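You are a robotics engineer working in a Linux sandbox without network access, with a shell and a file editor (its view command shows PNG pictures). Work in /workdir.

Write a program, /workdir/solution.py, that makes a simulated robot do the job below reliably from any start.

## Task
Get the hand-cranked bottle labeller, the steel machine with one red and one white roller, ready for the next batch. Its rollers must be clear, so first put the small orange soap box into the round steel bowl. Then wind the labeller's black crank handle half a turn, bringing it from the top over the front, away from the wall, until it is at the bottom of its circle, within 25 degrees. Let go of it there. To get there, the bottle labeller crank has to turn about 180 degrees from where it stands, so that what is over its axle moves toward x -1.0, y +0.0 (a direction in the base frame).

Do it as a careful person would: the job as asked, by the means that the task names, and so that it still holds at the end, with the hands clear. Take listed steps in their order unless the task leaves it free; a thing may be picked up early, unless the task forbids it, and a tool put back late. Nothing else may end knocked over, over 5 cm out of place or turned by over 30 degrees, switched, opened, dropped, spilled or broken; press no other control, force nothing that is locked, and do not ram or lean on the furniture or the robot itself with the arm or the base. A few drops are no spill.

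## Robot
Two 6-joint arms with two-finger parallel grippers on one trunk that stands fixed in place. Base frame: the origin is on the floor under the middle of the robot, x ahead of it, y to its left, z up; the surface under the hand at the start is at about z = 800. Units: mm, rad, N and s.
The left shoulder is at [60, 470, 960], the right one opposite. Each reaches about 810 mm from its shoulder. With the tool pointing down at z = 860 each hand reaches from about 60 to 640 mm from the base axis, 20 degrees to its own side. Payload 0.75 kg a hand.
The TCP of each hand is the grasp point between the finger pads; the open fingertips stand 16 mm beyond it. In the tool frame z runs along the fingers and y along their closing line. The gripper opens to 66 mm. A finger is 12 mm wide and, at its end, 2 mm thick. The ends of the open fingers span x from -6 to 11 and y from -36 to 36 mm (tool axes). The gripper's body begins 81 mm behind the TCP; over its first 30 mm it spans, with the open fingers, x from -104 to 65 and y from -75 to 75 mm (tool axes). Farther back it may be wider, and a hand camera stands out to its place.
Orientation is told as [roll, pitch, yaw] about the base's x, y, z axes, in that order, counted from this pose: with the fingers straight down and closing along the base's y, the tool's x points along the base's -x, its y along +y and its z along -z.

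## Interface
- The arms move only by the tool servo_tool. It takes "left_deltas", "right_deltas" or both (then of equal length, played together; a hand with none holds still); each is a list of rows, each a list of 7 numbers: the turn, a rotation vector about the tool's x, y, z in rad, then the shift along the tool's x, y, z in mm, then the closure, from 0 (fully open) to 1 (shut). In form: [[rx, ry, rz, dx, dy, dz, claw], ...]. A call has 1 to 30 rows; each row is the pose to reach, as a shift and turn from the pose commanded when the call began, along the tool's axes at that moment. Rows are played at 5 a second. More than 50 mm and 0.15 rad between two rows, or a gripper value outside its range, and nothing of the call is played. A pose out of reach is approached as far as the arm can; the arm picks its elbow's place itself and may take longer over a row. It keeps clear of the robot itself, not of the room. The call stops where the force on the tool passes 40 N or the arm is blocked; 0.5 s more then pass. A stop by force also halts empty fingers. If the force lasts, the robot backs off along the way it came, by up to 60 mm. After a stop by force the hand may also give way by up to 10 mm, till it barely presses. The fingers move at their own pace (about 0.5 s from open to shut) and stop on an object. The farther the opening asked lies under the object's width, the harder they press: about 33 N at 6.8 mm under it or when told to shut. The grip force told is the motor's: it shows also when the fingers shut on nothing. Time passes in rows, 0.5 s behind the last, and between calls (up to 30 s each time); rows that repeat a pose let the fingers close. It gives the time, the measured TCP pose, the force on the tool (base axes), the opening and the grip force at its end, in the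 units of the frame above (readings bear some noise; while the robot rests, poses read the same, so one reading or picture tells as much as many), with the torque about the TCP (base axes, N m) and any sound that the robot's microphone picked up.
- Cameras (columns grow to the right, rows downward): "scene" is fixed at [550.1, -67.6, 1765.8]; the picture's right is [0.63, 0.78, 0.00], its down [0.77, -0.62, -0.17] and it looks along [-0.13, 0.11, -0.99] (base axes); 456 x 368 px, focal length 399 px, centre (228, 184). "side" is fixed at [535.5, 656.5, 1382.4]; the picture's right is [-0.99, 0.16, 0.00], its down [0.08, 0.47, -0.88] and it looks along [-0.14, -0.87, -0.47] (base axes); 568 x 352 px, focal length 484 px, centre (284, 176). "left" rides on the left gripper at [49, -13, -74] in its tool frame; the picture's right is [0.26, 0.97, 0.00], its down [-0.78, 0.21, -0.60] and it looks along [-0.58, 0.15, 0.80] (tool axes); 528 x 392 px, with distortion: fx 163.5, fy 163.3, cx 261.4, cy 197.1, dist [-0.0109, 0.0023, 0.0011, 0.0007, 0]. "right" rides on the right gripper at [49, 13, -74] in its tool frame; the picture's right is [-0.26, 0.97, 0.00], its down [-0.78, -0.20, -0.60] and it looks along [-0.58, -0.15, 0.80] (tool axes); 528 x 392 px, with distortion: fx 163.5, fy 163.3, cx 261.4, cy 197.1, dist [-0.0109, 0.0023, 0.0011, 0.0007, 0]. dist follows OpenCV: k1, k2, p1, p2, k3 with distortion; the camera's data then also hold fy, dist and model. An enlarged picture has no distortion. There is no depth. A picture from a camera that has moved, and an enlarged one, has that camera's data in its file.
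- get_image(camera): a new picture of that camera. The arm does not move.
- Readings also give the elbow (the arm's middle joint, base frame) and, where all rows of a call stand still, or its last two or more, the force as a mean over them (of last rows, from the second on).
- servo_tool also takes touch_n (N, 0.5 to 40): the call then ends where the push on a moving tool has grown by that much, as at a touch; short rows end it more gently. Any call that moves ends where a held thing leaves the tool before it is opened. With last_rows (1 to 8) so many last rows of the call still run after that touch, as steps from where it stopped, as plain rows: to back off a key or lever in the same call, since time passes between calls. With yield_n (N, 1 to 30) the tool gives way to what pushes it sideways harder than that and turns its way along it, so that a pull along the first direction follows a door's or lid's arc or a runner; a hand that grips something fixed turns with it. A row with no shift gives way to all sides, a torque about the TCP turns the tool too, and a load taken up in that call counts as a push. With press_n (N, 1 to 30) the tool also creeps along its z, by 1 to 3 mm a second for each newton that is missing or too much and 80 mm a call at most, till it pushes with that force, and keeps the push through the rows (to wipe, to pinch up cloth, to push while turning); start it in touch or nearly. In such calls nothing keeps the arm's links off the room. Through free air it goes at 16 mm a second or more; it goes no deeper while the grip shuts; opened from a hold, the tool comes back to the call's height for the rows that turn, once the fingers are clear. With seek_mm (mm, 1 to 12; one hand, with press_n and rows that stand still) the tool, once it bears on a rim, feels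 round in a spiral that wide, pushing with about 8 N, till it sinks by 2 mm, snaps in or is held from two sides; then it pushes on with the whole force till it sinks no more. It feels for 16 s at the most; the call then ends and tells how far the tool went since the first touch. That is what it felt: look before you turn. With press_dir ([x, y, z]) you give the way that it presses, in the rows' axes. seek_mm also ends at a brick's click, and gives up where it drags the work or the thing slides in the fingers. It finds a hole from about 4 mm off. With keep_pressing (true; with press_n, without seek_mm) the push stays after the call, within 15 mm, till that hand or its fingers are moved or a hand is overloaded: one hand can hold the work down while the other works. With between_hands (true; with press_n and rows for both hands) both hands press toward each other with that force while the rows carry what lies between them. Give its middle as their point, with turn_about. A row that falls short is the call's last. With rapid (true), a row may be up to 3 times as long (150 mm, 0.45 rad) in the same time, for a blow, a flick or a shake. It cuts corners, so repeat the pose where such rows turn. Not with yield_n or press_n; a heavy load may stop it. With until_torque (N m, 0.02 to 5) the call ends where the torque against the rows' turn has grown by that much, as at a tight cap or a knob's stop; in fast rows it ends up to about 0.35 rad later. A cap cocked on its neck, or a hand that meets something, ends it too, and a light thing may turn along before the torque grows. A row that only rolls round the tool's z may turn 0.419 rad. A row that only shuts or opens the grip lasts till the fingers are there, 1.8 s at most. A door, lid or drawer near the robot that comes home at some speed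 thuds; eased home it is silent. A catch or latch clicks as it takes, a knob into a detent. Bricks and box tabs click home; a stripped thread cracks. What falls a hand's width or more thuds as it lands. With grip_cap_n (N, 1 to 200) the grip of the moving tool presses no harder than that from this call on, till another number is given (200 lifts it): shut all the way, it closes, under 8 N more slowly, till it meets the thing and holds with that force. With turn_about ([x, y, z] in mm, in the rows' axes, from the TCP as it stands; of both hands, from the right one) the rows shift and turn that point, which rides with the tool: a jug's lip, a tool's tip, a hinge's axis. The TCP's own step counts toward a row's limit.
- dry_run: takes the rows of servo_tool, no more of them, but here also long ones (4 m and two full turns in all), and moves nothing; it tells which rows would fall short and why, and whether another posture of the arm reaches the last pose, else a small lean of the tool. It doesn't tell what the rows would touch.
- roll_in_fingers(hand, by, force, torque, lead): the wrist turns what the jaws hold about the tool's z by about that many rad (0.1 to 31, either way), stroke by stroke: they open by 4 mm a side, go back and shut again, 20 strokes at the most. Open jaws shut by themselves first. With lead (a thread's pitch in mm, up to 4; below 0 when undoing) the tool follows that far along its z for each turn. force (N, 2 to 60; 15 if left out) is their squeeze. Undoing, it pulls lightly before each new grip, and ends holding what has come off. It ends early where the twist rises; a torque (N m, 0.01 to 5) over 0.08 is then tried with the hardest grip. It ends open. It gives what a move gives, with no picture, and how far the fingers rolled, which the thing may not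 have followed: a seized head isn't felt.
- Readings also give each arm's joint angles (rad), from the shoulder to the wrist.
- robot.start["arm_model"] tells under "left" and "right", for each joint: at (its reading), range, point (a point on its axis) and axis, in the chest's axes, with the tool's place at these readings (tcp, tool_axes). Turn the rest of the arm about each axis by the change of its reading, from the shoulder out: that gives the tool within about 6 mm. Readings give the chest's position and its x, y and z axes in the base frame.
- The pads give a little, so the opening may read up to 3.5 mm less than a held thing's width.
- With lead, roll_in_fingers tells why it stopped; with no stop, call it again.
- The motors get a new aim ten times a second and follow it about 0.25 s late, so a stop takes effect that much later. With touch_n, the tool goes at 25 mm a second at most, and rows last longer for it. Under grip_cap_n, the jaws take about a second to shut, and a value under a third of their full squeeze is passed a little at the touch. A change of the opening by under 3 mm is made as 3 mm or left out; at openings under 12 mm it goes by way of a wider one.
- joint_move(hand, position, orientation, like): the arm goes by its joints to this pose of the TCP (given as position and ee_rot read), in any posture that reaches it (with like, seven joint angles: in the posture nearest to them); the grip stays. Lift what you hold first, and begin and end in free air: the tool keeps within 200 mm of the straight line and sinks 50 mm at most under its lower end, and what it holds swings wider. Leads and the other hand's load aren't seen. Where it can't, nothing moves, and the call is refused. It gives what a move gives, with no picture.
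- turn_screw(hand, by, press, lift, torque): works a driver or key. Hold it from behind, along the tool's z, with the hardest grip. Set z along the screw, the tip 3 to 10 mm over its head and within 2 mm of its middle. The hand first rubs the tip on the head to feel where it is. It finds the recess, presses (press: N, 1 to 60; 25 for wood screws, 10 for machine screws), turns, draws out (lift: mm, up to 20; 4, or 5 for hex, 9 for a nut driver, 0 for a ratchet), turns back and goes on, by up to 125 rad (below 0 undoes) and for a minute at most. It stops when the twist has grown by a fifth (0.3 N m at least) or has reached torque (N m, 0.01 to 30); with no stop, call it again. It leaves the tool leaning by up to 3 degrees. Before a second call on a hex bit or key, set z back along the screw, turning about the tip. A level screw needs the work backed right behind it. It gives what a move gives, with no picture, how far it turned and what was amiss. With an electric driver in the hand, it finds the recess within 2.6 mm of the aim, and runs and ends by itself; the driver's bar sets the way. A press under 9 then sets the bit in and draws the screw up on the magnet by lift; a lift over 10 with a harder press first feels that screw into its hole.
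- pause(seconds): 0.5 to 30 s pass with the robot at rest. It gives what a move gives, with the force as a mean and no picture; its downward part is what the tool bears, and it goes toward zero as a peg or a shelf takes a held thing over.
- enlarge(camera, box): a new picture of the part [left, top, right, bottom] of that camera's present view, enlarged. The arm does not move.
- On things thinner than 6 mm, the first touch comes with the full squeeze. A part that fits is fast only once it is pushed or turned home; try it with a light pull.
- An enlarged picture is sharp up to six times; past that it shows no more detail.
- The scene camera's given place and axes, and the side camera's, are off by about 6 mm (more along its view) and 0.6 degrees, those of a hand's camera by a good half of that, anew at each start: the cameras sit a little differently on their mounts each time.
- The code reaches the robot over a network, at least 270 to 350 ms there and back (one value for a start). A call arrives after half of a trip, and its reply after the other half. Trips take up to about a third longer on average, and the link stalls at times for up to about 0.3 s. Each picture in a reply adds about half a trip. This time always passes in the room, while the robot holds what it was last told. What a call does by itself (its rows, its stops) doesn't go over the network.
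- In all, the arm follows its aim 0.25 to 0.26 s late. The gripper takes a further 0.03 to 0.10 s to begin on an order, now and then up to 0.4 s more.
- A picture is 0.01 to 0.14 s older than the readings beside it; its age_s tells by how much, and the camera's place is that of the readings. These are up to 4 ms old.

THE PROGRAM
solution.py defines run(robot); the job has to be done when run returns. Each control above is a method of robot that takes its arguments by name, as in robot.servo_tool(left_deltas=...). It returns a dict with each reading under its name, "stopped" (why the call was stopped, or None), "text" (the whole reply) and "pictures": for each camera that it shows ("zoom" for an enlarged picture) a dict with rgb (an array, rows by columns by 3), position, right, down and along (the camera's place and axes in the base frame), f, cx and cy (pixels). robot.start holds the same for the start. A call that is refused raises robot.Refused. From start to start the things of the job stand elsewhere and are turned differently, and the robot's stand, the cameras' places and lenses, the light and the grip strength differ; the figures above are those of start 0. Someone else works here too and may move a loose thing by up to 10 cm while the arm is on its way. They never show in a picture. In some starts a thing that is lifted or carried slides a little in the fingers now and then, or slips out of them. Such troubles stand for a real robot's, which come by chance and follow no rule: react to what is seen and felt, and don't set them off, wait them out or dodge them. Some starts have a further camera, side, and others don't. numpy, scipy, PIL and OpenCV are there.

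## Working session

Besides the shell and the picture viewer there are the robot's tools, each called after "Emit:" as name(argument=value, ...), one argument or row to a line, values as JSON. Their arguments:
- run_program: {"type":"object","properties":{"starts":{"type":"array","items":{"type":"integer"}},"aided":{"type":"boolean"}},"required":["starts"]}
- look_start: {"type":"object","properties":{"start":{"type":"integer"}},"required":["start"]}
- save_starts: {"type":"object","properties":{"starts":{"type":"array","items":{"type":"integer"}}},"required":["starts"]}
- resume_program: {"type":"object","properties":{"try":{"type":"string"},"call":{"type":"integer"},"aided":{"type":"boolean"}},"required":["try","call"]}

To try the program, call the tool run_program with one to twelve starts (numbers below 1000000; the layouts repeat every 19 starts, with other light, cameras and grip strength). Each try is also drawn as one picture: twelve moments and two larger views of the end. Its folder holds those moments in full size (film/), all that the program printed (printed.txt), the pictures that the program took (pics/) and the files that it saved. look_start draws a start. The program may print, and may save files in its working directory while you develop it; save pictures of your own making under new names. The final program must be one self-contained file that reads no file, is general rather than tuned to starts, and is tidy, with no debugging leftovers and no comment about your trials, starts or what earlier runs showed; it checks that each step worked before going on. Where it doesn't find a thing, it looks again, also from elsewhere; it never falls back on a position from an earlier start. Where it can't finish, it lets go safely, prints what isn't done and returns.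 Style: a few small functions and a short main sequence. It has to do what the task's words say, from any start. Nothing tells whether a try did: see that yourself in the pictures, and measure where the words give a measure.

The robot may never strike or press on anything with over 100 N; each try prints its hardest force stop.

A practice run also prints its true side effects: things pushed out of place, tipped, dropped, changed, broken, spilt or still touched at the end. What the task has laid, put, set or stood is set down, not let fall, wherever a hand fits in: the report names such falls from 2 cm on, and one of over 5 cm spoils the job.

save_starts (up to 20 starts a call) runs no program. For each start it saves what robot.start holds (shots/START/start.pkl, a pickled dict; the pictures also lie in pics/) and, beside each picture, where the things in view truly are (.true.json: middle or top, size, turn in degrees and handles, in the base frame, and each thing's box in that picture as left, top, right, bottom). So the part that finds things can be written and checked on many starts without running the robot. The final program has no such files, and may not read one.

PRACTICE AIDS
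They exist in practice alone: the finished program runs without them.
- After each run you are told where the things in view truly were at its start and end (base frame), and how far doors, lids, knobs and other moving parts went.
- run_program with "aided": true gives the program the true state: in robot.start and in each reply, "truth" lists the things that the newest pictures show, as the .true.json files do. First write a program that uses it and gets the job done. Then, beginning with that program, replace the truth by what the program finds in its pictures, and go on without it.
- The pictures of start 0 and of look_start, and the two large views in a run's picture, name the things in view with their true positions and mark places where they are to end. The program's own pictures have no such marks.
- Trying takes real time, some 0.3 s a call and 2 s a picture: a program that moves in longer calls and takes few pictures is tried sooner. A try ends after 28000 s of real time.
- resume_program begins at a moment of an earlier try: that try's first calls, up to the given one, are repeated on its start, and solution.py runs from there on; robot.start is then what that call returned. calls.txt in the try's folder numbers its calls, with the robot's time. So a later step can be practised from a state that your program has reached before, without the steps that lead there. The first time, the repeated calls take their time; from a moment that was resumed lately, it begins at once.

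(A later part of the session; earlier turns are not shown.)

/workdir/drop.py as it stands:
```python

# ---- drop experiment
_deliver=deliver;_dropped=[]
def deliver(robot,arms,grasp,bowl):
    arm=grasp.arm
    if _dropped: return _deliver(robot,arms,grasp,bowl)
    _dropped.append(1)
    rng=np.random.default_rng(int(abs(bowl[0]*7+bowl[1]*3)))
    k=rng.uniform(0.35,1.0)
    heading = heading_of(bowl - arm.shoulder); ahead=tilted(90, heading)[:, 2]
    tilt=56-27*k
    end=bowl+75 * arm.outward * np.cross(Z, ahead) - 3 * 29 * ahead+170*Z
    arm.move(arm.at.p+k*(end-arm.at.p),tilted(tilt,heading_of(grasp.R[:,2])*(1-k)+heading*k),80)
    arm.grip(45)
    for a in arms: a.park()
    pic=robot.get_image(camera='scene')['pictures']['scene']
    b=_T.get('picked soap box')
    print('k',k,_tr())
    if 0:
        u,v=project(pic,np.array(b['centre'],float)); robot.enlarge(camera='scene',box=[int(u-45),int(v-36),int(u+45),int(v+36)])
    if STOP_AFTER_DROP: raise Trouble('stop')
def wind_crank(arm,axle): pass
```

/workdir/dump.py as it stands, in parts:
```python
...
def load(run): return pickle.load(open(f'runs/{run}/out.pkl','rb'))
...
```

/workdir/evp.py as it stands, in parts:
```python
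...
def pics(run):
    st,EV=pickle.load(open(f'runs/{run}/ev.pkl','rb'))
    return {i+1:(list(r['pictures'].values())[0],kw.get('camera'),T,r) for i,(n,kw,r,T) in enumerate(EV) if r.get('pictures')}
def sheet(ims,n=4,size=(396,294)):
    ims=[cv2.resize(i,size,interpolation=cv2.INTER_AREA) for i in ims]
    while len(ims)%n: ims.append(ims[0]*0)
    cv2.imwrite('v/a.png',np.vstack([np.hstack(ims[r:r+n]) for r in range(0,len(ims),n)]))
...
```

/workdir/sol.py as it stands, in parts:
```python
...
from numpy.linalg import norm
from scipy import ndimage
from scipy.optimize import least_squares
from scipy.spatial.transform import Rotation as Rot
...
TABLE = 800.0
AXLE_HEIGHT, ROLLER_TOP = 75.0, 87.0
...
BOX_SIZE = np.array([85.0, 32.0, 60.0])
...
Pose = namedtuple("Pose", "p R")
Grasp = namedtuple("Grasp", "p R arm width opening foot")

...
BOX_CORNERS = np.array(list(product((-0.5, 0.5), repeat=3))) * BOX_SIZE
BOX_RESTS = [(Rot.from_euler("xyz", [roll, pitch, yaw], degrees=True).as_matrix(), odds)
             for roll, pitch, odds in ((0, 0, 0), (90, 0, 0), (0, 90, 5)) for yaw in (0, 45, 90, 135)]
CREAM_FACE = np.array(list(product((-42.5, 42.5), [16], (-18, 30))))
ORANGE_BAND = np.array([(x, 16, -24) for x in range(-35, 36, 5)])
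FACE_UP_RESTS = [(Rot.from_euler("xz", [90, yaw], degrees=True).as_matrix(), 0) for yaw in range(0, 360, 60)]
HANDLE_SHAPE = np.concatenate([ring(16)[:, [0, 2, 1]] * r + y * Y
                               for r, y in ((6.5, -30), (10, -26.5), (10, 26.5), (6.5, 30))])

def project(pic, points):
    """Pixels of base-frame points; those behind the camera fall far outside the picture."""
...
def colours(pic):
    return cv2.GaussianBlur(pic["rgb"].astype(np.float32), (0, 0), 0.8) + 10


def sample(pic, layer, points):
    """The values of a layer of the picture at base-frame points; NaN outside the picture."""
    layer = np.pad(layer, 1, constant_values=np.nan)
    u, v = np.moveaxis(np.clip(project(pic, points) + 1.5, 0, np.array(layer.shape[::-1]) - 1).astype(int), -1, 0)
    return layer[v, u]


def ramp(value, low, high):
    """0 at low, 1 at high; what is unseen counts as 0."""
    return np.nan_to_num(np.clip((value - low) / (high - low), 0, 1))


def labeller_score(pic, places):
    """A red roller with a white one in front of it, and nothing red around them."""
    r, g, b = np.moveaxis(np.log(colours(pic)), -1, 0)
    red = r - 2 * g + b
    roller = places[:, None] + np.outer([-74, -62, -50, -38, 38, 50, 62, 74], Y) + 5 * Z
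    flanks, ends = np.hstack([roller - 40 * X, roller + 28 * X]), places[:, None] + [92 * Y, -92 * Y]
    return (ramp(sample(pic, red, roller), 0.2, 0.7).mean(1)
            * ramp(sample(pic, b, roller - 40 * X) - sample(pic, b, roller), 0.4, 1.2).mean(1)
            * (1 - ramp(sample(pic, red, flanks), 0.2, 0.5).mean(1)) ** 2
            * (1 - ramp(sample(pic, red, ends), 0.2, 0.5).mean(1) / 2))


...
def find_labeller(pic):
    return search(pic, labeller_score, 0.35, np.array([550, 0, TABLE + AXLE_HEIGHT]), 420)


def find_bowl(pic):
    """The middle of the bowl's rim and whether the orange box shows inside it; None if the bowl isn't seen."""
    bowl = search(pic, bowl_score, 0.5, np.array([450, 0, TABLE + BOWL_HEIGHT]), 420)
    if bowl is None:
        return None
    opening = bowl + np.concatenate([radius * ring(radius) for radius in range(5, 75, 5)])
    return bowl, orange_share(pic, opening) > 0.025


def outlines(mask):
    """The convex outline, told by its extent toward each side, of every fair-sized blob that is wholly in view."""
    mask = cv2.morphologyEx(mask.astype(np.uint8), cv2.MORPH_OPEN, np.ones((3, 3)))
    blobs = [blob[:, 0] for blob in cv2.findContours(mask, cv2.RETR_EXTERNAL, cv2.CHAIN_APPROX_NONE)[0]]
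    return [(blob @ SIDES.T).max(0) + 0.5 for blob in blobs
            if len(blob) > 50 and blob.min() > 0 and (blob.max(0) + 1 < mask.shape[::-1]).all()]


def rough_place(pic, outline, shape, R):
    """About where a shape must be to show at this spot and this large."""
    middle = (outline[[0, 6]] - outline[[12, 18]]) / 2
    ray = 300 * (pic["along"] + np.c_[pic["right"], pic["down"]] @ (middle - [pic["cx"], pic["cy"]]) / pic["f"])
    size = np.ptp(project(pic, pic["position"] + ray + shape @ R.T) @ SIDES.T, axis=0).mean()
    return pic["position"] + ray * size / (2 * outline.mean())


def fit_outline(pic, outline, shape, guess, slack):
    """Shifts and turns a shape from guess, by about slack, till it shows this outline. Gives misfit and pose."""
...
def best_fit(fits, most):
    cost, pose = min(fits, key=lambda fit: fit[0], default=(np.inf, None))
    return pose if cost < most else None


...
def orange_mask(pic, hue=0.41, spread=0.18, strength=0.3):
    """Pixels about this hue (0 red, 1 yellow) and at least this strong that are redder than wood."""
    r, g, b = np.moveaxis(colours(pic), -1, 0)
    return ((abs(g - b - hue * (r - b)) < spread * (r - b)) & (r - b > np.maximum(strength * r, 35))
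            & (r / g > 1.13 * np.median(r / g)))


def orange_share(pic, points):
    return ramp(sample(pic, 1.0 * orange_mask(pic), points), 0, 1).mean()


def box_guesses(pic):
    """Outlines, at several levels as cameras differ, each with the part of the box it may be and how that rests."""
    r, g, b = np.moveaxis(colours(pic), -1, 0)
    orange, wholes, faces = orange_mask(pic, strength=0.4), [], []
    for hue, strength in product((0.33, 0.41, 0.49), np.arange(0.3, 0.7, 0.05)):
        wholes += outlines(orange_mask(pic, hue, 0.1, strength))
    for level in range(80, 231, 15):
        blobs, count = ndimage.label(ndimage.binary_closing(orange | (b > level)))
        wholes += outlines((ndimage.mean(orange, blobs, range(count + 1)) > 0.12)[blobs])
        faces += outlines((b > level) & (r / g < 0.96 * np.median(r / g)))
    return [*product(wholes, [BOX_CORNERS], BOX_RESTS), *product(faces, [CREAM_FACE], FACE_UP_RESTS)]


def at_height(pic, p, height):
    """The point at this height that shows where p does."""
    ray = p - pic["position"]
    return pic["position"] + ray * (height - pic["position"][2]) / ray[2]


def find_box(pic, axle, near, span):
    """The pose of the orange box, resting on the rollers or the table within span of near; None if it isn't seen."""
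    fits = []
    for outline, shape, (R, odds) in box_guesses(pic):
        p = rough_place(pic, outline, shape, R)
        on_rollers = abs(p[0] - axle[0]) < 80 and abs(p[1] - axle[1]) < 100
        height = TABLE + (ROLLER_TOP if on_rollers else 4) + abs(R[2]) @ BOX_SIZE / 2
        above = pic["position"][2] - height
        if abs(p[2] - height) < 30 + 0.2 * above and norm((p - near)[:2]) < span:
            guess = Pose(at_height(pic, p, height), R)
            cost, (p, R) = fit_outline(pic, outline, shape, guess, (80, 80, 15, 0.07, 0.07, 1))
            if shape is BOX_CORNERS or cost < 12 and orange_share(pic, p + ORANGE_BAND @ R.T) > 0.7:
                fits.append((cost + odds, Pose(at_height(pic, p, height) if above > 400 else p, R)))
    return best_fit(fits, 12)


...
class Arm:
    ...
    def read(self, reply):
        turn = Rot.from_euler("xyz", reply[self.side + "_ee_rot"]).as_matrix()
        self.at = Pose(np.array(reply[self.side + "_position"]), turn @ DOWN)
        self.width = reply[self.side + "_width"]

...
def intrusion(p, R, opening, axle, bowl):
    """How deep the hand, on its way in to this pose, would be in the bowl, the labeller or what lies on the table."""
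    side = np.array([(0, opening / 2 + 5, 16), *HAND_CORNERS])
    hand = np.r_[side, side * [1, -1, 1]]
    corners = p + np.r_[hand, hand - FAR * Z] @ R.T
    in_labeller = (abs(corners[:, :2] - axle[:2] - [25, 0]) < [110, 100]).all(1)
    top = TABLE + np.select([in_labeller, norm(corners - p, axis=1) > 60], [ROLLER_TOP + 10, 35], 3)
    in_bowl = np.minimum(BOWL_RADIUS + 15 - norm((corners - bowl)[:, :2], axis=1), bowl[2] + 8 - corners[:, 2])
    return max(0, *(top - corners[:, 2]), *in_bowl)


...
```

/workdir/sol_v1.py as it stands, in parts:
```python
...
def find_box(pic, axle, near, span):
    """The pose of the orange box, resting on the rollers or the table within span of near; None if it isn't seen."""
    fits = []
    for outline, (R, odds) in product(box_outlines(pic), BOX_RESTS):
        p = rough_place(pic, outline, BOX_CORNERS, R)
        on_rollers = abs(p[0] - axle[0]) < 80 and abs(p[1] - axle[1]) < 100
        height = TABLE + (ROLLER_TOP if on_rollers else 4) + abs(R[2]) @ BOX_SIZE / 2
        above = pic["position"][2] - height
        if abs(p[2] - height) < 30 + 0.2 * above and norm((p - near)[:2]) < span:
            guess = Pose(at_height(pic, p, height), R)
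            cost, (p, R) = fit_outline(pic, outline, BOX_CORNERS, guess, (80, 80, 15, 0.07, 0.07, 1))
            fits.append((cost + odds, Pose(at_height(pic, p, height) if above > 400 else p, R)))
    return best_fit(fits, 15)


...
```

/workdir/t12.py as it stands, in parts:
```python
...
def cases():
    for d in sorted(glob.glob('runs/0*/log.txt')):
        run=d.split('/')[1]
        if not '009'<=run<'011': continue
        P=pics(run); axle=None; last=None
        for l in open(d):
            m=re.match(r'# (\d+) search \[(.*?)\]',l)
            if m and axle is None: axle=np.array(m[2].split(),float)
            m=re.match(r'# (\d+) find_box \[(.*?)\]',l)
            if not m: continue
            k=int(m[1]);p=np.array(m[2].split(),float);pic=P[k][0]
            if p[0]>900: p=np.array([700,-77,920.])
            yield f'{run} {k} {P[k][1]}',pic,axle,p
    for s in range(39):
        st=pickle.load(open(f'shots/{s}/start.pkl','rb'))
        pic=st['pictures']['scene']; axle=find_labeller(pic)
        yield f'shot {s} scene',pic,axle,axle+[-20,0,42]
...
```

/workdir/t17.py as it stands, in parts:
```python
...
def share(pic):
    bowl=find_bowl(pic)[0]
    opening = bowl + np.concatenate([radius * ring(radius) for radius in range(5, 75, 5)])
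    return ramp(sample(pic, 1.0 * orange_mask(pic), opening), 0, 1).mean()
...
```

View /workdir/v/a.png

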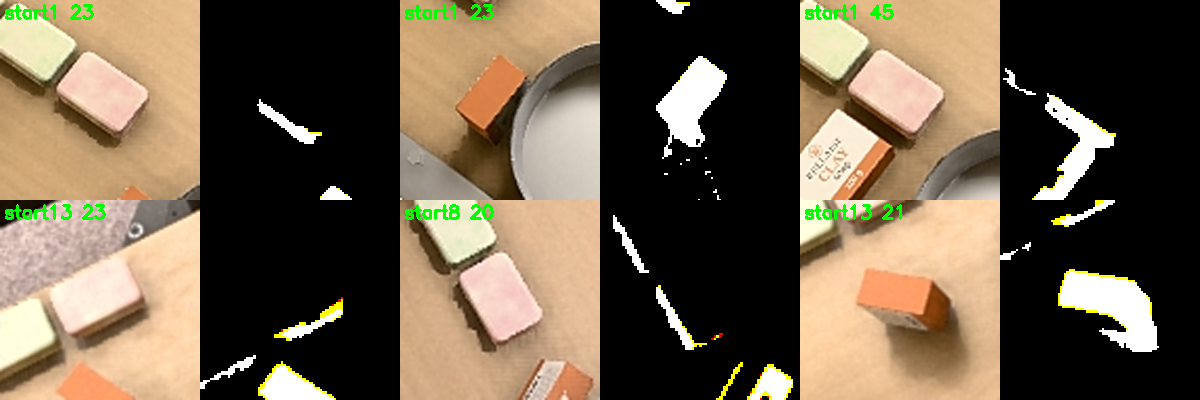

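```bash
cd /workdir && python - <<'E'
s=open('sol.py').read()
old=s[s.index("BOX_RESTS = ["):s.index("HANDLE_SHAPE = np")]
new='''CREAM_FACE = np.array(list(product((-42.5, 42.5), [16], (-18, 30))))
UPRIGHT = Rest((0, 0), BOX_CORNERS, BOX_CORNERS * [0.6, 0.6, 0] + 30 * Z, 0)
ON_END = Rest((0, -90), BOX_CORNERS, BOX_CORNERS * [0, 0.6, 0.6] + 42 * X, 3)
FLAT = Rest((90, 0), CREAM_FACE, np.array([(x, 16, -24) for x in range(-35, 36, 5)]), 0)
'''
s=s.replace(old,new)
s=s.replace('''Grasp = namedtuple''','''Rest = namedtuple("Rest", "roll_pitch corners orange_spots odds")
Grasp = namedtuple''')
old=s[s.index("def box_guesses"):s.index("def at_height")]
new='''def box_guesses(pic):
    """Outlines of orange and of cream things, at several levels as cameras differ, with ways the box may rest."""
    r, g, b = np.moveaxis(colours(pic), -1, 0)
    for hue, strength in product((0.33, 0.41, 0.49), np.arange(0.3, 0.7, 0.05)):
        yield from product(outlines(orange_mask(pic, hue, 0.1, strength)), (UPRIGHT, ON_END), range(0, 180, 45))
    for level in range(80, 231, 15):
        yield from product(outlines((b > level) & (r / g < 0.96 * np.median(r / g))), [FLAT], range(0, 360, 60))


'''
s=s.replace(old,new)
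old=s[s.index("    for outline, shape, (R, odds) in box_guesses"):s.index("    return best_fit(fits, 12)")]
new='''    for outline, rest, yaw in box_guesses(pic):
        R = Rot.from_euler("xyz", [*rest.roll_pitch, yaw], degrees=True).as_matrix()
        p = rough_place(pic, outline, rest.corners, R)
        on_rollers = abs(p[0] - axle[0]) < 80 and abs(p[1] - axle[1]) < 100
        height = TABLE + (ROLLER_TOP if on_rollers else 4) + abs(R[2]) @ BOX_SIZE / 2
        above = pic["position"][2] - height
        if abs(p[2] - height) < 30 + 0.2 * above and norm((p - near)[:2]) < span:
            guess = Pose(at_height(pic, p, height), R)
            cost, (p, R) = fit_outline(pic, outline, rest.corners, guess, (80, 80, 15, 0.07, 0.07, 1))
            if cost < 30 and orange_share(pic, p + rest.orange_spots @ R.T) > 0.7:
                fits.append((cost + rest.odds, Pose(at_height(pic, p, height) if above > 400 else p, R)))
'''
s=s.replace(old,new)
s=s.replace("from scipy import ndimage\n","")
open('sol.py','w').write(s)
E
cat > t23.py <<'E'
import sys,glob,pickle,os,re,time,json; from sol import *; from evp import pics
import sol
from multiprocessing import Pool
np.set_printoptions(precision=0,suppress=True,linewidth=170)
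def cases():
    for d in sorted(glob.glob('runs/0*/log.txt')):
        run=d.split('/')[1]
        if run[:3] not in sys.argv[1:]: continue
        P=pics(run); axle=None
        for l in open(d):
            m=re.match(r'# (\d+) search \[(.*?)\]',l)
            if m and axle is None: axle=np.array(m[2].split(),float)
            m=re.match(r'# (\d+) find_box \[(.*?)\]',l)
            if not m: continue
            k=int(m[1]);p=np.array(m[2].split(),float)
            if k not in P: continue
            if p[0]>900: p=np.array([700,-77,920.])
            yield f'{run} {k} {P[k][1]}',P[k][0],axle,p
    if 'shots' in sys.argv:
      for d in glob.glob('shots/*/start.pkl'):
        st=pickle.load(open(d,'rb'))
        pic=st['pictures']['scene']; axle=find_labeller(pic)
        yield f'{d} scene',pic,axle,axle+[-20,0,42]
def one(c):
    name,pic,axle,ref=c; t=time.time(); got=[]
    sol.best_fit=lambda fits,most:got.extend(fits)
    find_box(pic,axle,*((axle+[-110,30,0],330) if 'scene' in name else (ref,130)))
    T=[(c,p.p-ref,np.argmax(abs(p.R[2]))) for c,p in got if norm((p.p-ref)[:2])<35];F=[(c,p.p-ref,np.argmax(abs(p.R[2]))) for c,p in got if norm((p.p-ref)[:2])>=35]
    b=lambda L:min(L,key=lambda x:x[0]) if L else (99,np.zeros(3),0)
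    return name,b(T),b(F),time.time()-t
if __name__=='__main__':
    f=lambda m:f'{m[0]:5.1f} {m[1]} up{m[2]}'
    with Pool(2) as p:
        res=list(p.imap(one,cases()))
    for kind in ('scene','hand'):
        R=[r for r in res if ('scene' in r[0])==(kind=='scene')]
        print(kind,len(R),'true cost',np.percentile([r[1][0] for r in R],[0,50,90,100]),'false',np.percentile([r[2][0] for r in R],[0,10,50]),'time',np.mean([r[3] for r in R]))
        print(' err mean',np.mean([r[1][1] for r in R],0),'sd',np.std([r[1][1] for r in R],0))
    for r in res:
        if r[1][0]>8 or r[2][0]<r[1][0]+8 or r[1][2]!=2 or abs(r[1][1][:2]).max()>15: print(f'{r[0]:28s} T {f(r[1]):30s} F {f(r[2]):30s}')
E
python t20.py 6; python t23.py 009 010 015 016 shots
```

```text
49 found 49 time 1.5941178117479597
011_start1 21 scene z830 t0          T   6.3 [ 3. -8.  4.] up2        F  99.0 [0. 0. 0.] up0          
011_start13 23 scene z842 t90        T   7.4 [5. 4. 4.] up0           F  32.0 [155. 156.   4.] up0    
011_start8 20 scene z834 t30         T   6.7 [-1.  6.  0.] up2        F  99.0 [0. 0. 0.] up0          
012_start1 21 scene z830 t0          T   8.9 [ 3. -9.  4.] up2        F  99.0 [0. 0. 0.] up0          
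012_start13 21 scene z842 t90        T   7.1 [4. 5. 4.] up0           F  99.0 [0. 0. 0.] up0          
012_start13 45 scene z842 t90        T   7.8 [3. 5. 4.] up0           F  26.0 [145. 156.   4.] up0    
014_start1 23 scene z842 t90         T  10.8 [ 3. -5.  4.] up0        F  99.0 [0. 0. 0.] up0          
014_start12 22 scene z834 t98        T  10.5 [  3.   1. -14.] up1     F  99.0 [0. 0. 0.] up0          
014_start12 40 right z834 t98        T   6.4 [  6. -10. -21.] up1     F  99.0 [0. 0. 0.] up0          
014_start17 22 scene z830 t0         T   6.6 [5. 0. 4.] up2           F  99.0 [0. 0. 0.] up0          
014_start17 44 scene z830 t0         T   6.5 [2. 1. 4.] up2           F  99.0 [0. 0. 0.] up0          
scene 90 true cost [ 2.  4.  7. 10.] false [ 7. 28. 99.] time 1.6625970310635036
 err mean [2. 1. 8.] sd [ 5.  3. 18.]
hand 75 true cost [1. 1. 2. 4.] false [ 7. 12. 18.] time 1.693952620824178
 err mean [-0. -0.  0.] sd [2. 0. 1.]
009_start17 29 scene         T  10.1 [-6. -2. 29.] up2        F  99.0 [0. 0. 0.] up0          
009_start9 10 right          T   1.6 [ 1. -0. -0.] up2        F   7.0 [101.  -0.  -0.] up1    
010_start202 8 right         T   1.5 [0. 0. 0.] up2           F   7.4 [ 40.  -5. -23.] up2    
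010_start303 32 scene        T   7.1 [21. 10. 91.] up2        F  99.0 [0. 0. 0.] up0          
010_start404 5 scene         T   4.2 [-18.   3.  31.] up2     F  99.0 [0. 0. 0.] up0          
010_start707 31 scene        T   9.5 [-10.   2.  38.] up2     F  99.0 [0. 0. 0.] up0          
015_start9008 5 scene        T   8.4 [-0.  0.  0.] up2        F  29.6 [ 50. 198. -83.] up2    
016_start55555 7 right       T   1.2 [-0.  0. -0.] up2        F   7.3 [ 41.  -3. -30.] up2    
shots/33/start.pkl scene     T   8.7 [ 7. -2.  0.] up2        F  25.0 [192.  27. -70.] up0    
shots/27/start.pkl scene     T   5.1 [9. 3. 0.] up2           F   9.6 [-235. -213.  -97.] up1 
shots/13/start.pkl scene     T   8.3 [ 4. -2. -0.] up2        F  29.5 [-95.  -9. -70.] up0    
shots/31/start.pkl scene     T   3.2 [12.  3.  0.] up2        F   6.6 [ 62.  11. -83.] up2    
```

```bash
cd /workdir && cat > t24.py <<'E'
import sys,pickle; from sol import *; from evp import *; import sol
ims=[]
def show(name,pic,axle,near,span):
    got=[];sol.best_fit=lambda fits,most:got.extend(fits)
    find_box(pic,axle,near,span);got.sort(key=lambda f:f[0]);im=pic['rgb'].copy();done=[]
    im=cv2.resize(im,None,fx=3,fy=3,interpolation=cv2.INTER_CUBIC)
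    for c,p in got:
        if c>14 or any(norm(p.p-q)<25 for q in done): continue
        done.append(p.p);uv=(project(pic,p.p+BOX_CORNERS@p.R.T)*3+1).astype(np.int32)
        cv2.polylines(im,[cv2.convexHull(uv)],True,(0,255,0) if len(done)==1 else (0,0,255),1);cv2.putText(im,f'{c:.1f}',tuple(map(int,uv.max(0))),0,0.7,(0,0,255),2)
    u,v=project(pic,np.mean(done,0))*3
    ims.append(bgr({'rgb':cv2.getRectSubPix(im,(600,600),(float(u),float(v)))},name))
if __name__=='__main__':
  for s in (27,31):
    pic=pickle.load(open(f'shots/{s}/start.pkl','rb'))['pictures']['scene'];a=find_labeller(pic);show(str(s),pic,a,a+[-110,30,0],330)
  for run,k in (('009_start9',10),('016_start55555',7)):
    P=pics(run);a=find_labeller(P[1][0]);show(run,P[k][0],a,a+[-20,0,42],130)
  sheet(ims,4,(390,390))
E
python t24.py
```

```text
(no output)
```

View /workdir/v/a.png

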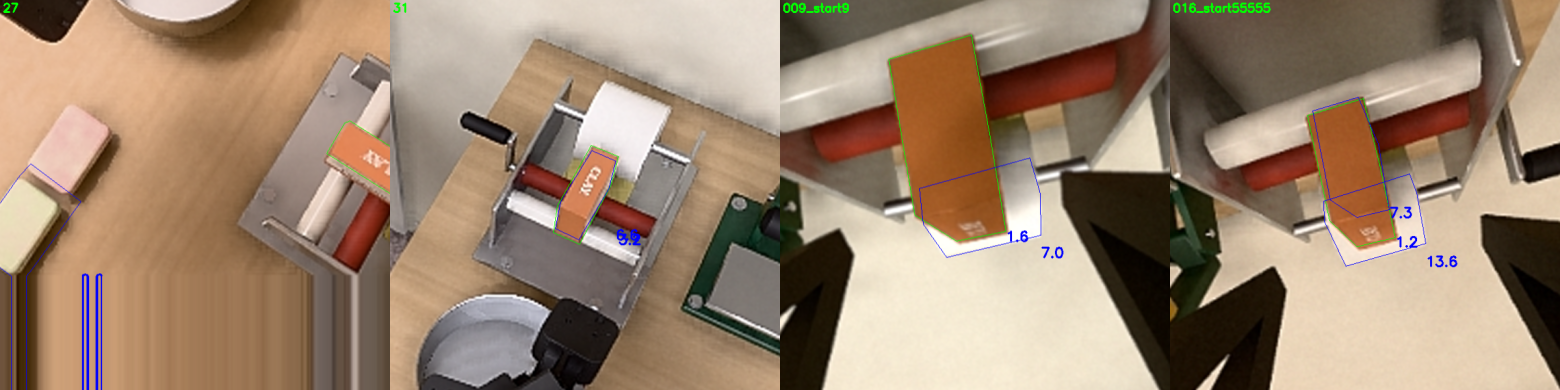

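```bash
cd /workdir && python - <<'E'
s=open('sol.py').read()
s=s.replace("for x in range(-35, 36, 5)]), 0)","for x in range(-35, 36, 5)]), 4)")
s=s.replace('''        on_rollers = abs(p[0] - axle[0]) < 80 and abs(p[1] - axle[1]) < 100
        height = TABLE + (ROLLER_TOP if on_rollers else 4) + abs(R[2]) @ BOX_SIZE / 2
''','''        height = TABLE + (ROLLER_TOP if over_labeller(p, axle) else 4) + abs(R[2]) @ BOX_SIZE / 2
''')
s=s.replace('''    in_labeller = (abs(corners[:, :2] - axle[:2] - [25, 0]) < [110, 100]).all(1)
    top = TABLE + np.select([in_labeller, norm(corners - p, axis=1) > 60], [ROLLER_TOP + 10, 35], 3)
''','''    top = TABLE + np.select([over_labeller(corners, axle), norm(corners - p, axis=1) > 60], [ROLLER_TOP + 10, 35], 3)
''')
s=s.replace('''def find_box(pic''','''def over_labeller(points, axle):
    return (abs(points - axle - 25 * X)[..., :2] < [110, 100]).all(-1)


def find_box(pic''')
s=s.replace("if cost < 30 and orange_share","if cost < 15 and orange_share").replace("return best_fit(fits, 12)","return best_fit(fits, 15)")
open('sol.py','w').write(s)
E
python t20.py 9; python t23.py 009 010 015 016 shots
```

```text
49 found 48 time 1.54001970193824
014_start1 23 scene z842 t90         T  10.8 [ 3. -5.  4.] up0        F  99.0 [0. 0. 0.] up0          
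014_start12 22 scene z834 t98        T  14.5 [  3.   1. -14.] up1     F  99.0 [0. 0. 0.] up0          
014_start12 40 right z834 t98        T  10.4 [  6. -10. -21.] up1     F  99.0 [0. 0. 0.] up0          
scene 90 true cost [ 2.  4.  7. 10.] false [14. 99. 99.] time 1.7143501652611626
 err mean [2. 1. 8.] sd [ 5.  3. 18.]
hand 75 true cost [1. 1. 2. 4.] false [ 7. 15. 99.] time 1.7252057774861653
 err mean [-0. -0.  0.] sd [2. 0. 1.]
009_start17 29 scene         T  10.1 [-6. -2. 29.] up2        F  99.0 [0. 0. 0.] up0          
010_start303 32 scene        T   7.1 [21. 10. 91.] up2        F  99.0 [0. 0. 0.] up0          
010_start404 5 scene         T   4.2 [-18.   3.  31.] up2     F  99.0 [0. 0. 0.] up0          
010_start707 31 scene        T   9.5 [-10.   2.  38.] up2     F  99.0 [0. 0. 0.] up0          
015_start9008 5 scene        T   8.4 [-0.  0.  0.] up2        F  99.0 [0. 0. 0.] up0          
016_start55555 7 right       T   1.2 [-0.  0. -0.] up2        F   7.3 [ 41.  -3. -30.] up2    
shots/33/start.pkl scene     T   8.7 [ 7. -2.  0.] up2        F  99.0 [0. 0. 0.] up0          
shots/13/start.pkl scene     T   8.3 [ 4. -2. -0.] up2        F  99.0 [0. 0. 0.] up0          
```

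```bash
cd /workdir && python - <<'E'
s=open('sol.py').read()
s=s.replace('''def orange_share(pic, points):
    return ramp(sample(pic, 1.0 * orange_mask(pic), points), 0, 1).mean()


''','')
s=s.replace('''def labeller_score(''','''def share(pic, mask, points):
    return ramp(sample(pic, 1.0 * mask, points), 0, 1).mean()


def labeller_score(''')
s=s.replace("orange_share(pic, opening) > 0.025","share(pic, orange_mask(pic), opening) > 0.025")
s=s.replace("if cost < 15 and orange_share(pic, p + rest.orange_spots @ R.T) > 0.7:","if share(pic, orange, p + rest.orange_spots @ R.T) > 0.7:")
s=s.replace('''    fits = []
    for outline, rest, yaw''','''    orange, fits = orange_mask(pic), []
    for outline, rest, yaw''')
open('sol.py','w').write(s)
E
(cat sol.py dev.py drop.py; echo "STOP_AFTER_DROP=False") > solution.py; python -c "import sol"
```

```text
(no output)
```

Emit:
run_program(
  starts=[1,12,13,2,6,9,14,16],
  aided=true,
)

```text
start 1: the program ran to its end; ended at 136 s after 73 calls; force stops 0; side effects: none; picture: runs/018_start1/film.png
truly, at the start (base frame, mm): picked soap box middle [678.0, -80.0, 917.0], turned 180.0 degrees; steel wash bowl middle [503.0, 7.0, 838.0], turned 124.0 degrees; bottle labeller crank middle [698.0, -51.0, 886.0], turned to 0.0 degrees (shut 0.0, open 360.0); unstamped soap bar middle [436.0, -210.0, 812.0], turned -90.0 degrees; unstamped soap bar middle [436.0, -295.0, 812.0], turned -90.0 degrees; unstamped soap bar middle [436.0, -380.0, 812.0], turned -90.0 degrees; bottle labeller idle roller middle [658.0, -80.0, 875.0], turned to 9.6 degrees (shut 0.0, open 360.0); soap stamping press handle middle [731.0, -300.0, 973.0], turned to -0.0 degrees (shut 0.0, open 40.0)
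truly, at the end (base frame, mm): picked soap box middle [503.0, 9.0, 851.0], turned -95.0 degrees; steel wash bowl middle [503.0, 7.0, 838.0], turned 124.0 degrees; bottle labeller crank middle [698.0, -51.0, 886.0], turned to -0.0 degrees (shut 0.0, open 360.0); unstamped soap bar middle [436.0, -295.0, 812.0], turned -90.0 degrees; unstamped soap bar middle [436.0, -380.0, 812.0], turned -90.0 degrees; unstamped soap bar middle [429.0, -210.0, 812.0], turned -97.0 degrees; coaster blank middle [436.0, -520.0, 803.0], turned -90.0 degrees; coaster blank middle [436.0, -630.0, 803.0], turned -90.0 degrees; soap stamping press handle middle [731.0, -300.0, 973.0], turned to -0.0 degrees (shut 0.0, open 40.0)
truly, parts that move: bottle labeller crank turns from 0 (shut) to 360 (open) degrees: 0 at the start, 0 to 0 on the way, -0 at the end; bottle labeller idle roller turns from 0 (shut) to 360 (open) degrees: 9.6 at the start, 9.6 to 18.4 on the way, 18.4 at the end; soap stamping press handle turns from 0 (shut) to 40 (open) degrees: -0 at the start, -0 to -0 on the way, -0 at the end; coaster heat press handle turns from 0 (shut) to 40 (open) degrees: -0 at the start, -0 to -0 on the way, -0 at the end
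k 0.9480797410112132 box [483, -199, 842] 171.0 90 crank -0.0
Done: the soap box is in the bowl and the crank handle is at the bottom.

start 12: the program ran to its end; ended at 166 s after 93 calls; force stops 0; side effects: picked soap was dropped, not set down; picked soap box was let fall 17 cm into its place; picture: runs/018_start12/film.png
truly, at the start (base frame, mm): picked soap box middle [628.0, -30.0, 917.0], turned 180.0 degrees; steel wash bowl middle [414.0, -34.0, 838.0], turned 30.0 degrees; bottle labeller crank middle [648.0, -1.0, 886.0], turned to 0.0 degrees (shut 0.0, open 360.0); unstamped soap bar middle [310.0, -207.0, 812.0], turned -90.0 degrees; unstamped soap bar middle [310.0, -292.0, 812.0], turned -90.0 degrees; unstamped soap bar middle [310.0, -377.0, 812.0], turned -90.0 degrees; bottle labeller idle roller middle [608.0, -30.0, 875.0], turned to 9.6 degrees (shut 0.0, open 360.0); soap stamping press handle middle [681.0, -250.0, 973.0], turned to -0.0 degrees (shut 0.0, open 40.0)
truly, at the end (base frame, mm): picked soap box middle [383.0, -205.0, 816.0], turned 10.0 degrees; steel wash bowl middle [414.0, -34.0, 838.0], turned 30.0 degrees; bottle labeller crank middle [648.0, -1.0, 886.0], turned to -0.0 degrees (shut 0.0, open 360.0); unstamped soap bar middle [309.0, -292.0, 812.0], turned -89.0 degrees; unstamped soap bar middle [310.0, -377.0, 812.0], turned -90.0 degrees; unstamped soap bar middle [303.0, -207.0, 812.0], turned -92.0 degrees; coaster blank middle [310.0, -517.0, 803.0], turned -90.0 degrees; soap stamping press handle middle [681.0, -250.0, 973.0], turned to -0.0 degrees (shut 0.0, open 40.0); coaster blank middle [310.0, -627.0, 803.0], turned -90.0 degrees; coaster heat press handle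 middle [692.0, -460.0, 959.0], turned to -0.0 degrees (shut 0.0, open 40.0)
truly, parts that move: bottle labeller crank turns from 0 (shut) to 360 (open) degrees: 0 at the start, 0 to 0 on the way, -0 at the end; bottle labeller idle roller turns from 0 (shut) to 360 (open) degrees: 9.6 at the start, 9.6 to 18.1 on the way, 17 at the end; soap stamping press handle turns from 0 (shut) to 40 (open) degrees: -0 at the start, -0 to -0 on the way, -0 at the end; coaster heat press handle turns from 0 (shut) to 40 (open) degrees: -0 at the start, -0 to -0 on the way, -0 at the end
k 0.9961740939927883 box [354, -219, 833] 23.0 96 crank -0.0
Not done: put the soap box into the bowl; wind the crank to the bottom. Reason: the soap box could not be brought into the bowl.

start 13: the program ran to its end; ended at 105 s after 57 calls; force stops 0; side effects: none; picture: runs/018_start13/film.png
truly, at the start (base frame, mm): picked soap box middle [678.0, -80.0, 917.0], turned 180.0 degrees; steel wash bowl middle [483.0, -35.0, 838.0], turned 118.0 degrees; bottle labeller crank middle [698.0, -51.0, 886.0], turned to 0.0 degrees (shut 0.0, open 360.0); unstamped soap bar middle [310.0, -210.0, 812.0], turned -90.0 degrees; unstamped soap bar middle [310.0, -295.0, 812.0], turned -90.0 degrees; unstamped soap bar middle [310.0, -380.0, 812.0], turned -90.0 degrees; bottle labeller idle roller middle [658.0, -80.0, 875.0], turned to 9.6 degrees (shut 0.0, open 360.0); coaster blank middle [310.0, -520.0, 803.0], turned -90.0 degrees; soap stamping press handle middle [731.0, -300.0, 973.0], turned to -0.0 degrees (shut 0.0, open 40.0)
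truly, at the end (base frame, mm): picked soap box middle [475.0, -44.0, 851.0], turned 50.0 degrees; steel wash bowl middle [483.0, -35.0, 838.0], turned 118.0 degrees; bottle labeller crank middle [698.0, -51.0, 886.0], turned to -0.0 degrees (shut 0.0, open 360.0); unstamped soap bar middle [310.0, -295.0, 812.0], turned -90.0 degrees; unstamped soap bar middle [310.0, -380.0, 812.0], turned -90.0 degrees; unstamped soap bar middle [310.0, -210.0, 812.0], turned -90.0 degrees; coaster blank middle [310.0, -520.0, 803.0], turned -90.0 degrees; coaster blank middle [310.0, -630.0, 803.0], turned -90.0 degrees; soap stamping press handle middle [731.0, -300.0, 973.0], turned to -0.0 degrees (shut 0.0, open 40.0)
truly, parts that move: bottle labeller crank turns from 0 (shut) to 360 (open) degrees: 0 at the start, 0 to 0 on the way, -0 at the end; bottle labeller idle roller turns from 0 (shut) to 360 (open) degrees: 9.6 at the start, 9.6 to 9.6 on the way, 9.6 at the end; soap stamping press handle turns from 0 (shut) to 40 (open) degrees: -0 at the start, -0 to -0 on the way, -0 at the end; coaster heat press handle turns from 0 (shut) to 40 (open) degrees: -0 at the start, -0 to -0 on the way, -0 at the end
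k 0.899869594308089 box [436, -228, 842] 144.0 90 crank -0.0
Done: the soap box is in the bowl and the crank handle is at the bottom.

start 2: the program ran to its end; ended at 104 s after 57 calls; force stops 0; side effects: none; picture: runs/018_start2/film.png
truly, at the start (base frame, mm): picked soap box middle [678.0, -80.0, 917.0], turned 180.0 degrees; steel wash bowl middle [498.0, -24.0, 838.0], turned -176.0 degrees; bottle labeller crank middle [698.0, -51.0, 886.0], turned to 0.0 degrees (shut 0.0, open 360.0); unstamped soap bar middle [467.0, -210.0, 812.0], turned -90.0 degrees; unstamped soap bar middle [467.0, -295.0, 812.0], turned -90.0 degrees; unstamped soap bar middle [467.0, -380.0, 812.0], turned -90.0 degrees; bottle labeller idle roller middle [658.0, -80.0, 875.0], turned to 9.6 degrees (shut 0.0, open 360.0)
truly, at the end (base frame, mm): picked soap box middle [489.0, -3.0, 839.0], turned -131.0 degrees; steel wash bowl middle [500.0, -4.0, 838.0], turned -175.0 degrees; bottle labeller crank middle [698.0, -51.0, 886.0], turned to 0.0 degrees (shut 0.0, open 360.0); unstamped soap bar middle [467.0, -295.0, 812.0], turned -90.0 degrees; unstamped soap bar middle [467.0, -380.0, 812.0], turned -90.0 degrees; unstamped soap bar middle [467.0, -210.0, 812.0], turned -90.0 degrees; coaster blank middle [467.0, -520.0, 803.0], turned -90.0 degrees; coaster blank middle [467.0, -630.0, 803.0], turned -90.0 degrees; soap stamping press handle middle [731.0, -300.0, 973.0], turned to -0.0 degrees (shut 0.0, open 40.0)
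truly, parts that move: bottle labeller crank turns from 0 (shut) to 360 (open) degrees: 0 at the start, 0 to 0 on the way, 0 at the end; bottle labeller idle roller turns from 0 (shut) to 360 (open) degrees: 9.6 at the start, 9.6 to 17.8 on the way, 17.8 at the end; soap stamping press handle turns from 0 (shut) to 40 (open) degrees: -0 at the start, -0 to -0 on the way, -0 at the end; coaster heat press handle turns from 0 (shut) to 40 (open) degrees: -0 at the start, -0 to -0 on the way, -0 at the end; room light switch rocker turns from -7 (shut) to 7 (open) degrees: 7 at the start, 7 to 7 on the way, 7 at the end
k 0.7515714128123092 box [522, -132, 830] -151.0 0 crank 0.0
Done: the soap box is in the bowl and the crank handle is at the bottom.

start 6: the program ran to its end; ended at 204 s after 108 calls; force stops 1, the hardest at 46 N; side effects: picked soap was dropped, not set down; picked soap box was let fall 17 cm into its place; picture: runs/018_start6/film.png
truly, at the start (base frame, mm): picked soap box middle [678.0, -80.0, 917.0], turned 180.0 degrees; steel wash bowl middle [466.0, -44.0, 838.0], turned 81.0 degrees; bottle labeller crank middle [698.0, -51.0, 886.0], turned to 0.0 degrees (shut 0.0, open 360.0); unstamped soap bar middle [360.0, -257.0, 812.0], turned -90.0 degrees; unstamped soap bar middle [360.0, -342.0, 812.0], turned -90.0 degrees; unstamped soap bar middle [360.0, -427.0, 812.0], turned -90.0 degrees; bottle labeller idle roller middle [658.0, -80.0, 875.0], turned to 9.6 degrees (shut 0.0, open 360.0)
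truly, at the end (base frame, mm): picked soap box middle [385.0, -179.0, 830.0], turned -27.0 degrees; steel wash bowl middle [393.0, -1.0, 838.0], turned 81.0 degrees; bottle labeller crank middle [698.0, -51.0, 886.0], turned to -0.0 degrees (shut 0.0, open 360.0); unstamped soap bar middle [360.0, -342.0, 812.0], turned -90.0 degrees; unstamped soap bar middle [360.0, -257.0, 812.0], turned -90.0 degrees; unstamped soap bar middle [360.0, -427.0, 812.0], turned -90.0 degrees; coaster blank middle [360.0, -567.0, 803.0], turned -90.0 degrees; soap stamping press handle middle [731.0, -300.0, 973.0], turned to -0.0 degrees (shut 0.0, open 40.0); coaster blank middle [360.0, -677.0, 803.0], turned -90.0 degrees
truly, parts that move: bottle labeller crank turns from 0 (shut) to 360 (open) degrees: 0 at the start, 0 to 0 on the way, -0 at the end; bottle labeller idle roller turns from 0 (shut) to 360 (open) degrees: 9.6 at the start, 8.5 to 9.6 on the way, 8.5 at the end; soap stamping press handle turns from 0 (shut) to 40 (open) degrees: -0 at the start, -0 to -0 on the way, -0 at the end; coaster heat press handle turns from 0 (shut) to 40 (open) degrees: -0 at the start, -0 to -0 on the way, -0 at the end
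k 0.8006160753209487 box [388, -150, 816] -21.0 90 crank -0.0
Not done: put the soap box into the bowl; wind the crank to the bottom. Reason: the soap box could not be brought into the bowl.

start 9: the program ran to its end; ended at 104 s after 57 calls; force stops 0; side effects: none; picture: runs/018_start9/film.png
truly, at the start (base frame, mm): picked soap box middle [678.0, -80.0, 917.0], turned 180.0 degrees; steel wash bowl middle [464.0, 19.0, 838.0], turned 168.0 degrees; bottle labeller crank middle [698.0, -51.0, 886.0], turned to 0.0 degrees (shut 0.0, open 360.0); unstamped soap bar middle [453.0, -210.0, 812.0], turned -90.0 degrees; unstamped soap bar middle [453.0, -295.0, 812.0], turned -90.0 degrees; unstamped soap bar middle [453.0, -380.0, 812.0], turned -90.0 degrees; bottle labeller idle roller middle [658.0, -80.0, 875.0], turned to 9.6 degrees (shut 0.0, open 360.0)
truly, at the end (base frame, mm): picked soap box middle [445.0, 27.0, 839.0], turned -128.0 degrees; steel wash bowl middle [461.0, 25.0, 838.0], turned 168.0 degrees; bottle labeller crank middle [698.0, -51.0, 886.0], turned to -0.0 degrees (shut 0.0, open 360.0); unstamped soap bar middle [453.0, -295.0, 812.0], turned -90.0 degrees; unstamped soap bar middle [453.0, -380.0, 812.0], turned -90.0 degrees; unstamped soap bar middle [453.0, -210.0, 812.0], turned -90.0 degrees; coaster blank middle [453.0, -520.0, 803.0], turned -90.0 degrees; coaster blank middle [453.0, -630.0, 803.0], turned -90.0 degrees; soap stamping press handle middle [731.0, -300.0, 973.0], turned to -0.0 degrees (shut 0.0, open 40.0)
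truly, parts that move: bottle labeller crank turns from 0 (shut) to 360 (open) degrees: 0 at the start, 0 to 0 on the way, -0 at the end; bottle labeller idle roller turns from 0 (shut) to 360 (open) degrees: 9.6 at the start, 9.6 to 10.2 on the way, 10.2 at the end; soap stamping press handle turns from 0 (shut) to 40 (open) degrees: -0 at the start, -0 to -0 on the way, -0 at the end; coaster heat press handle turns from 0 (shut) to 40 (open) degrees: -0 at the start, -0 to -0 on the way, -0 at the end
k 0.539160461942 box [548, -105, 830] -166.0 0 crank -0.0
Done: the soap box is in the bowl and the crank handle is at the bottom.

start 14: the program ran to its end; ended at 103 s after 57 calls; force stops 0; side effects: none; picture: runs/018_start14/film.png
truly, at the start (base frame, mm): picked soap box middle [678.0, -80.0, 917.0], turned 180.0 degrees; steel wash bowl middle [385.0, -24.0, 838.0], turned -83.0 degrees; bottle labeller crank middle [698.0, -51.0, 886.0], turned to 0.0 degrees (shut 0.0, open 360.0); unstamped soap bar middle [360.0, -256.0, 812.0], turned -90.0 degrees; unstamped soap bar middle [360.0, -341.0, 812.0], turned -90.0 degrees; bottle labeller idle roller middle [658.0, -80.0, 875.0], turned to 9.6 degrees (shut 0.0, open 360.0); unstamped soap bar middle [360.0, -426.0, 812.0], turned -90.0 degrees
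truly, at the end (base frame, mm): picked soap box middle [382.0, -31.0, 839.0], turned -128.0 degrees; steel wash bowl middle [385.0, -24.0, 838.0], turned -83.0 degrees; bottle labeller crank middle [698.0, -51.0, 886.0], turned to -0.0 degrees (shut 0.0, open 360.0); unstamped soap bar middle [360.0, -341.0, 812.0], turned -90.0 degrees; unstamped soap bar middle [358.0, -263.0, 812.0], turned -93.0 degrees; unstamped soap bar middle [360.0, -426.0, 812.0], turned -90.0 degrees; coaster blank middle [360.0, -566.0, 803.0], turned -90.0 degrees; coaster blank middle [360.0, -676.0, 803.0], turned -90.0 degrees; soap stamping press handle middle [731.0, -300.0, 973.0], turned to -0.0 degrees (shut 0.0, open 40.0)
truly, parts that move: bottle labeller crank turns from 0 (shut) to 360 (open) degrees: 0 at the start, 0 to 0 on the way, -0 at the end; bottle labeller idle roller turns from 0 (shut) to 360 (open) degrees: 9.6 at the start, 8.8 to 9.6 on the way, 8.8 at the end; soap stamping press handle turns from 0 (shut) to 40 (open) degrees: -0 at the start, -0 to -0 on the way, -0 at the end; coaster heat press handle turns from 0 (shut) to 40 (open) degrees: -0 at the start, -0 to -0 on the way, -0 at the end
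k 0.9390583624653849 box [409, -183, 830] -150.0 0 crank -0.0
Done: the soap box is in the bowl and the crank handle is at the bottom.

start 16: the program ran to its end; ended at 104 s after 55 calls; force stops 0; side effects: none; picture: runs/018_start16/film.png
truly, at the start (base frame, mm): picked soap box middle [678.0, -80.0, 917.0], turned -180.0 degrees; steel wash bowl middle [410.0, -3.0, 838.0], turned -84.0 degrees; bottle labeller crank middle [698.0, -51.0, 886.0], turned to 0.0 degrees (shut 0.0, open 360.0); unstamped soap bar middle [360.0, -153.0, 812.0], turned -90.0 degrees; unstamped soap bar middle [360.0, -238.0, 812.0], turned -90.0 degrees; unstamped soap bar middle [360.0, -323.0, 812.0], turned -90.0 degrees; bottle labeller idle roller middle [658.0, -80.0, 875.0], turned to 9.6 degrees (shut 0.0, open 360.0)
truly, at the end (base frame, mm): picked soap box middle [405.0, -5.0, 839.0], turned -127.0 degrees; steel wash bowl middle [410.0, -3.0, 838.0], turned -84.0 degrees; bottle labeller crank middle [698.0, -51.0, 886.0], turned to 0.0 degrees (shut 0.0, open 360.0); unstamped soap bar middle [360.0, -323.0, 812.0], turned -90.0 degrees; unstamped soap bar middle [360.0, -238.0, 812.0], turned -90.0 degrees; coaster blank middle [360.0, -463.0, 803.0], turned -90.0 degrees; unstamped soap bar middle [360.0, -153.0, 812.0], turned -90.0 degrees; coaster blank middle [360.0, -573.0, 803.0], turned -90.0 degrees; soap stamping press handle middle [731.0, -300.0, 973.0], turned to -0.0 degrees (shut 0.0, open 40.0)
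truly, parts that move: bottle labeller crank turns from 0 (shut) to 360 (open) degrees: 0 at the start, 0 to 0 on the way, 0 at the end; bottle labeller idle roller turns from 0 (shut) to 360 (open) degrees: 9.6 at the start, 9.6 to 17 on the way, 17 at the end; soap stamping press handle turns from 0 (shut) to 40 (open) degrees: -0 at the start, -0 to -0 on the way, -0 at the end; coaster heat press handle turns from 0 (shut) to 40 (open) degrees: -0 at the start, -0 to -0 on the way, -0 at the end
k 0.7735942448441038 box [447, -133, 830] -138.0 0 crank 0.0
Done: the soap box is in the bowl and the crank handle is at the bottom.
```

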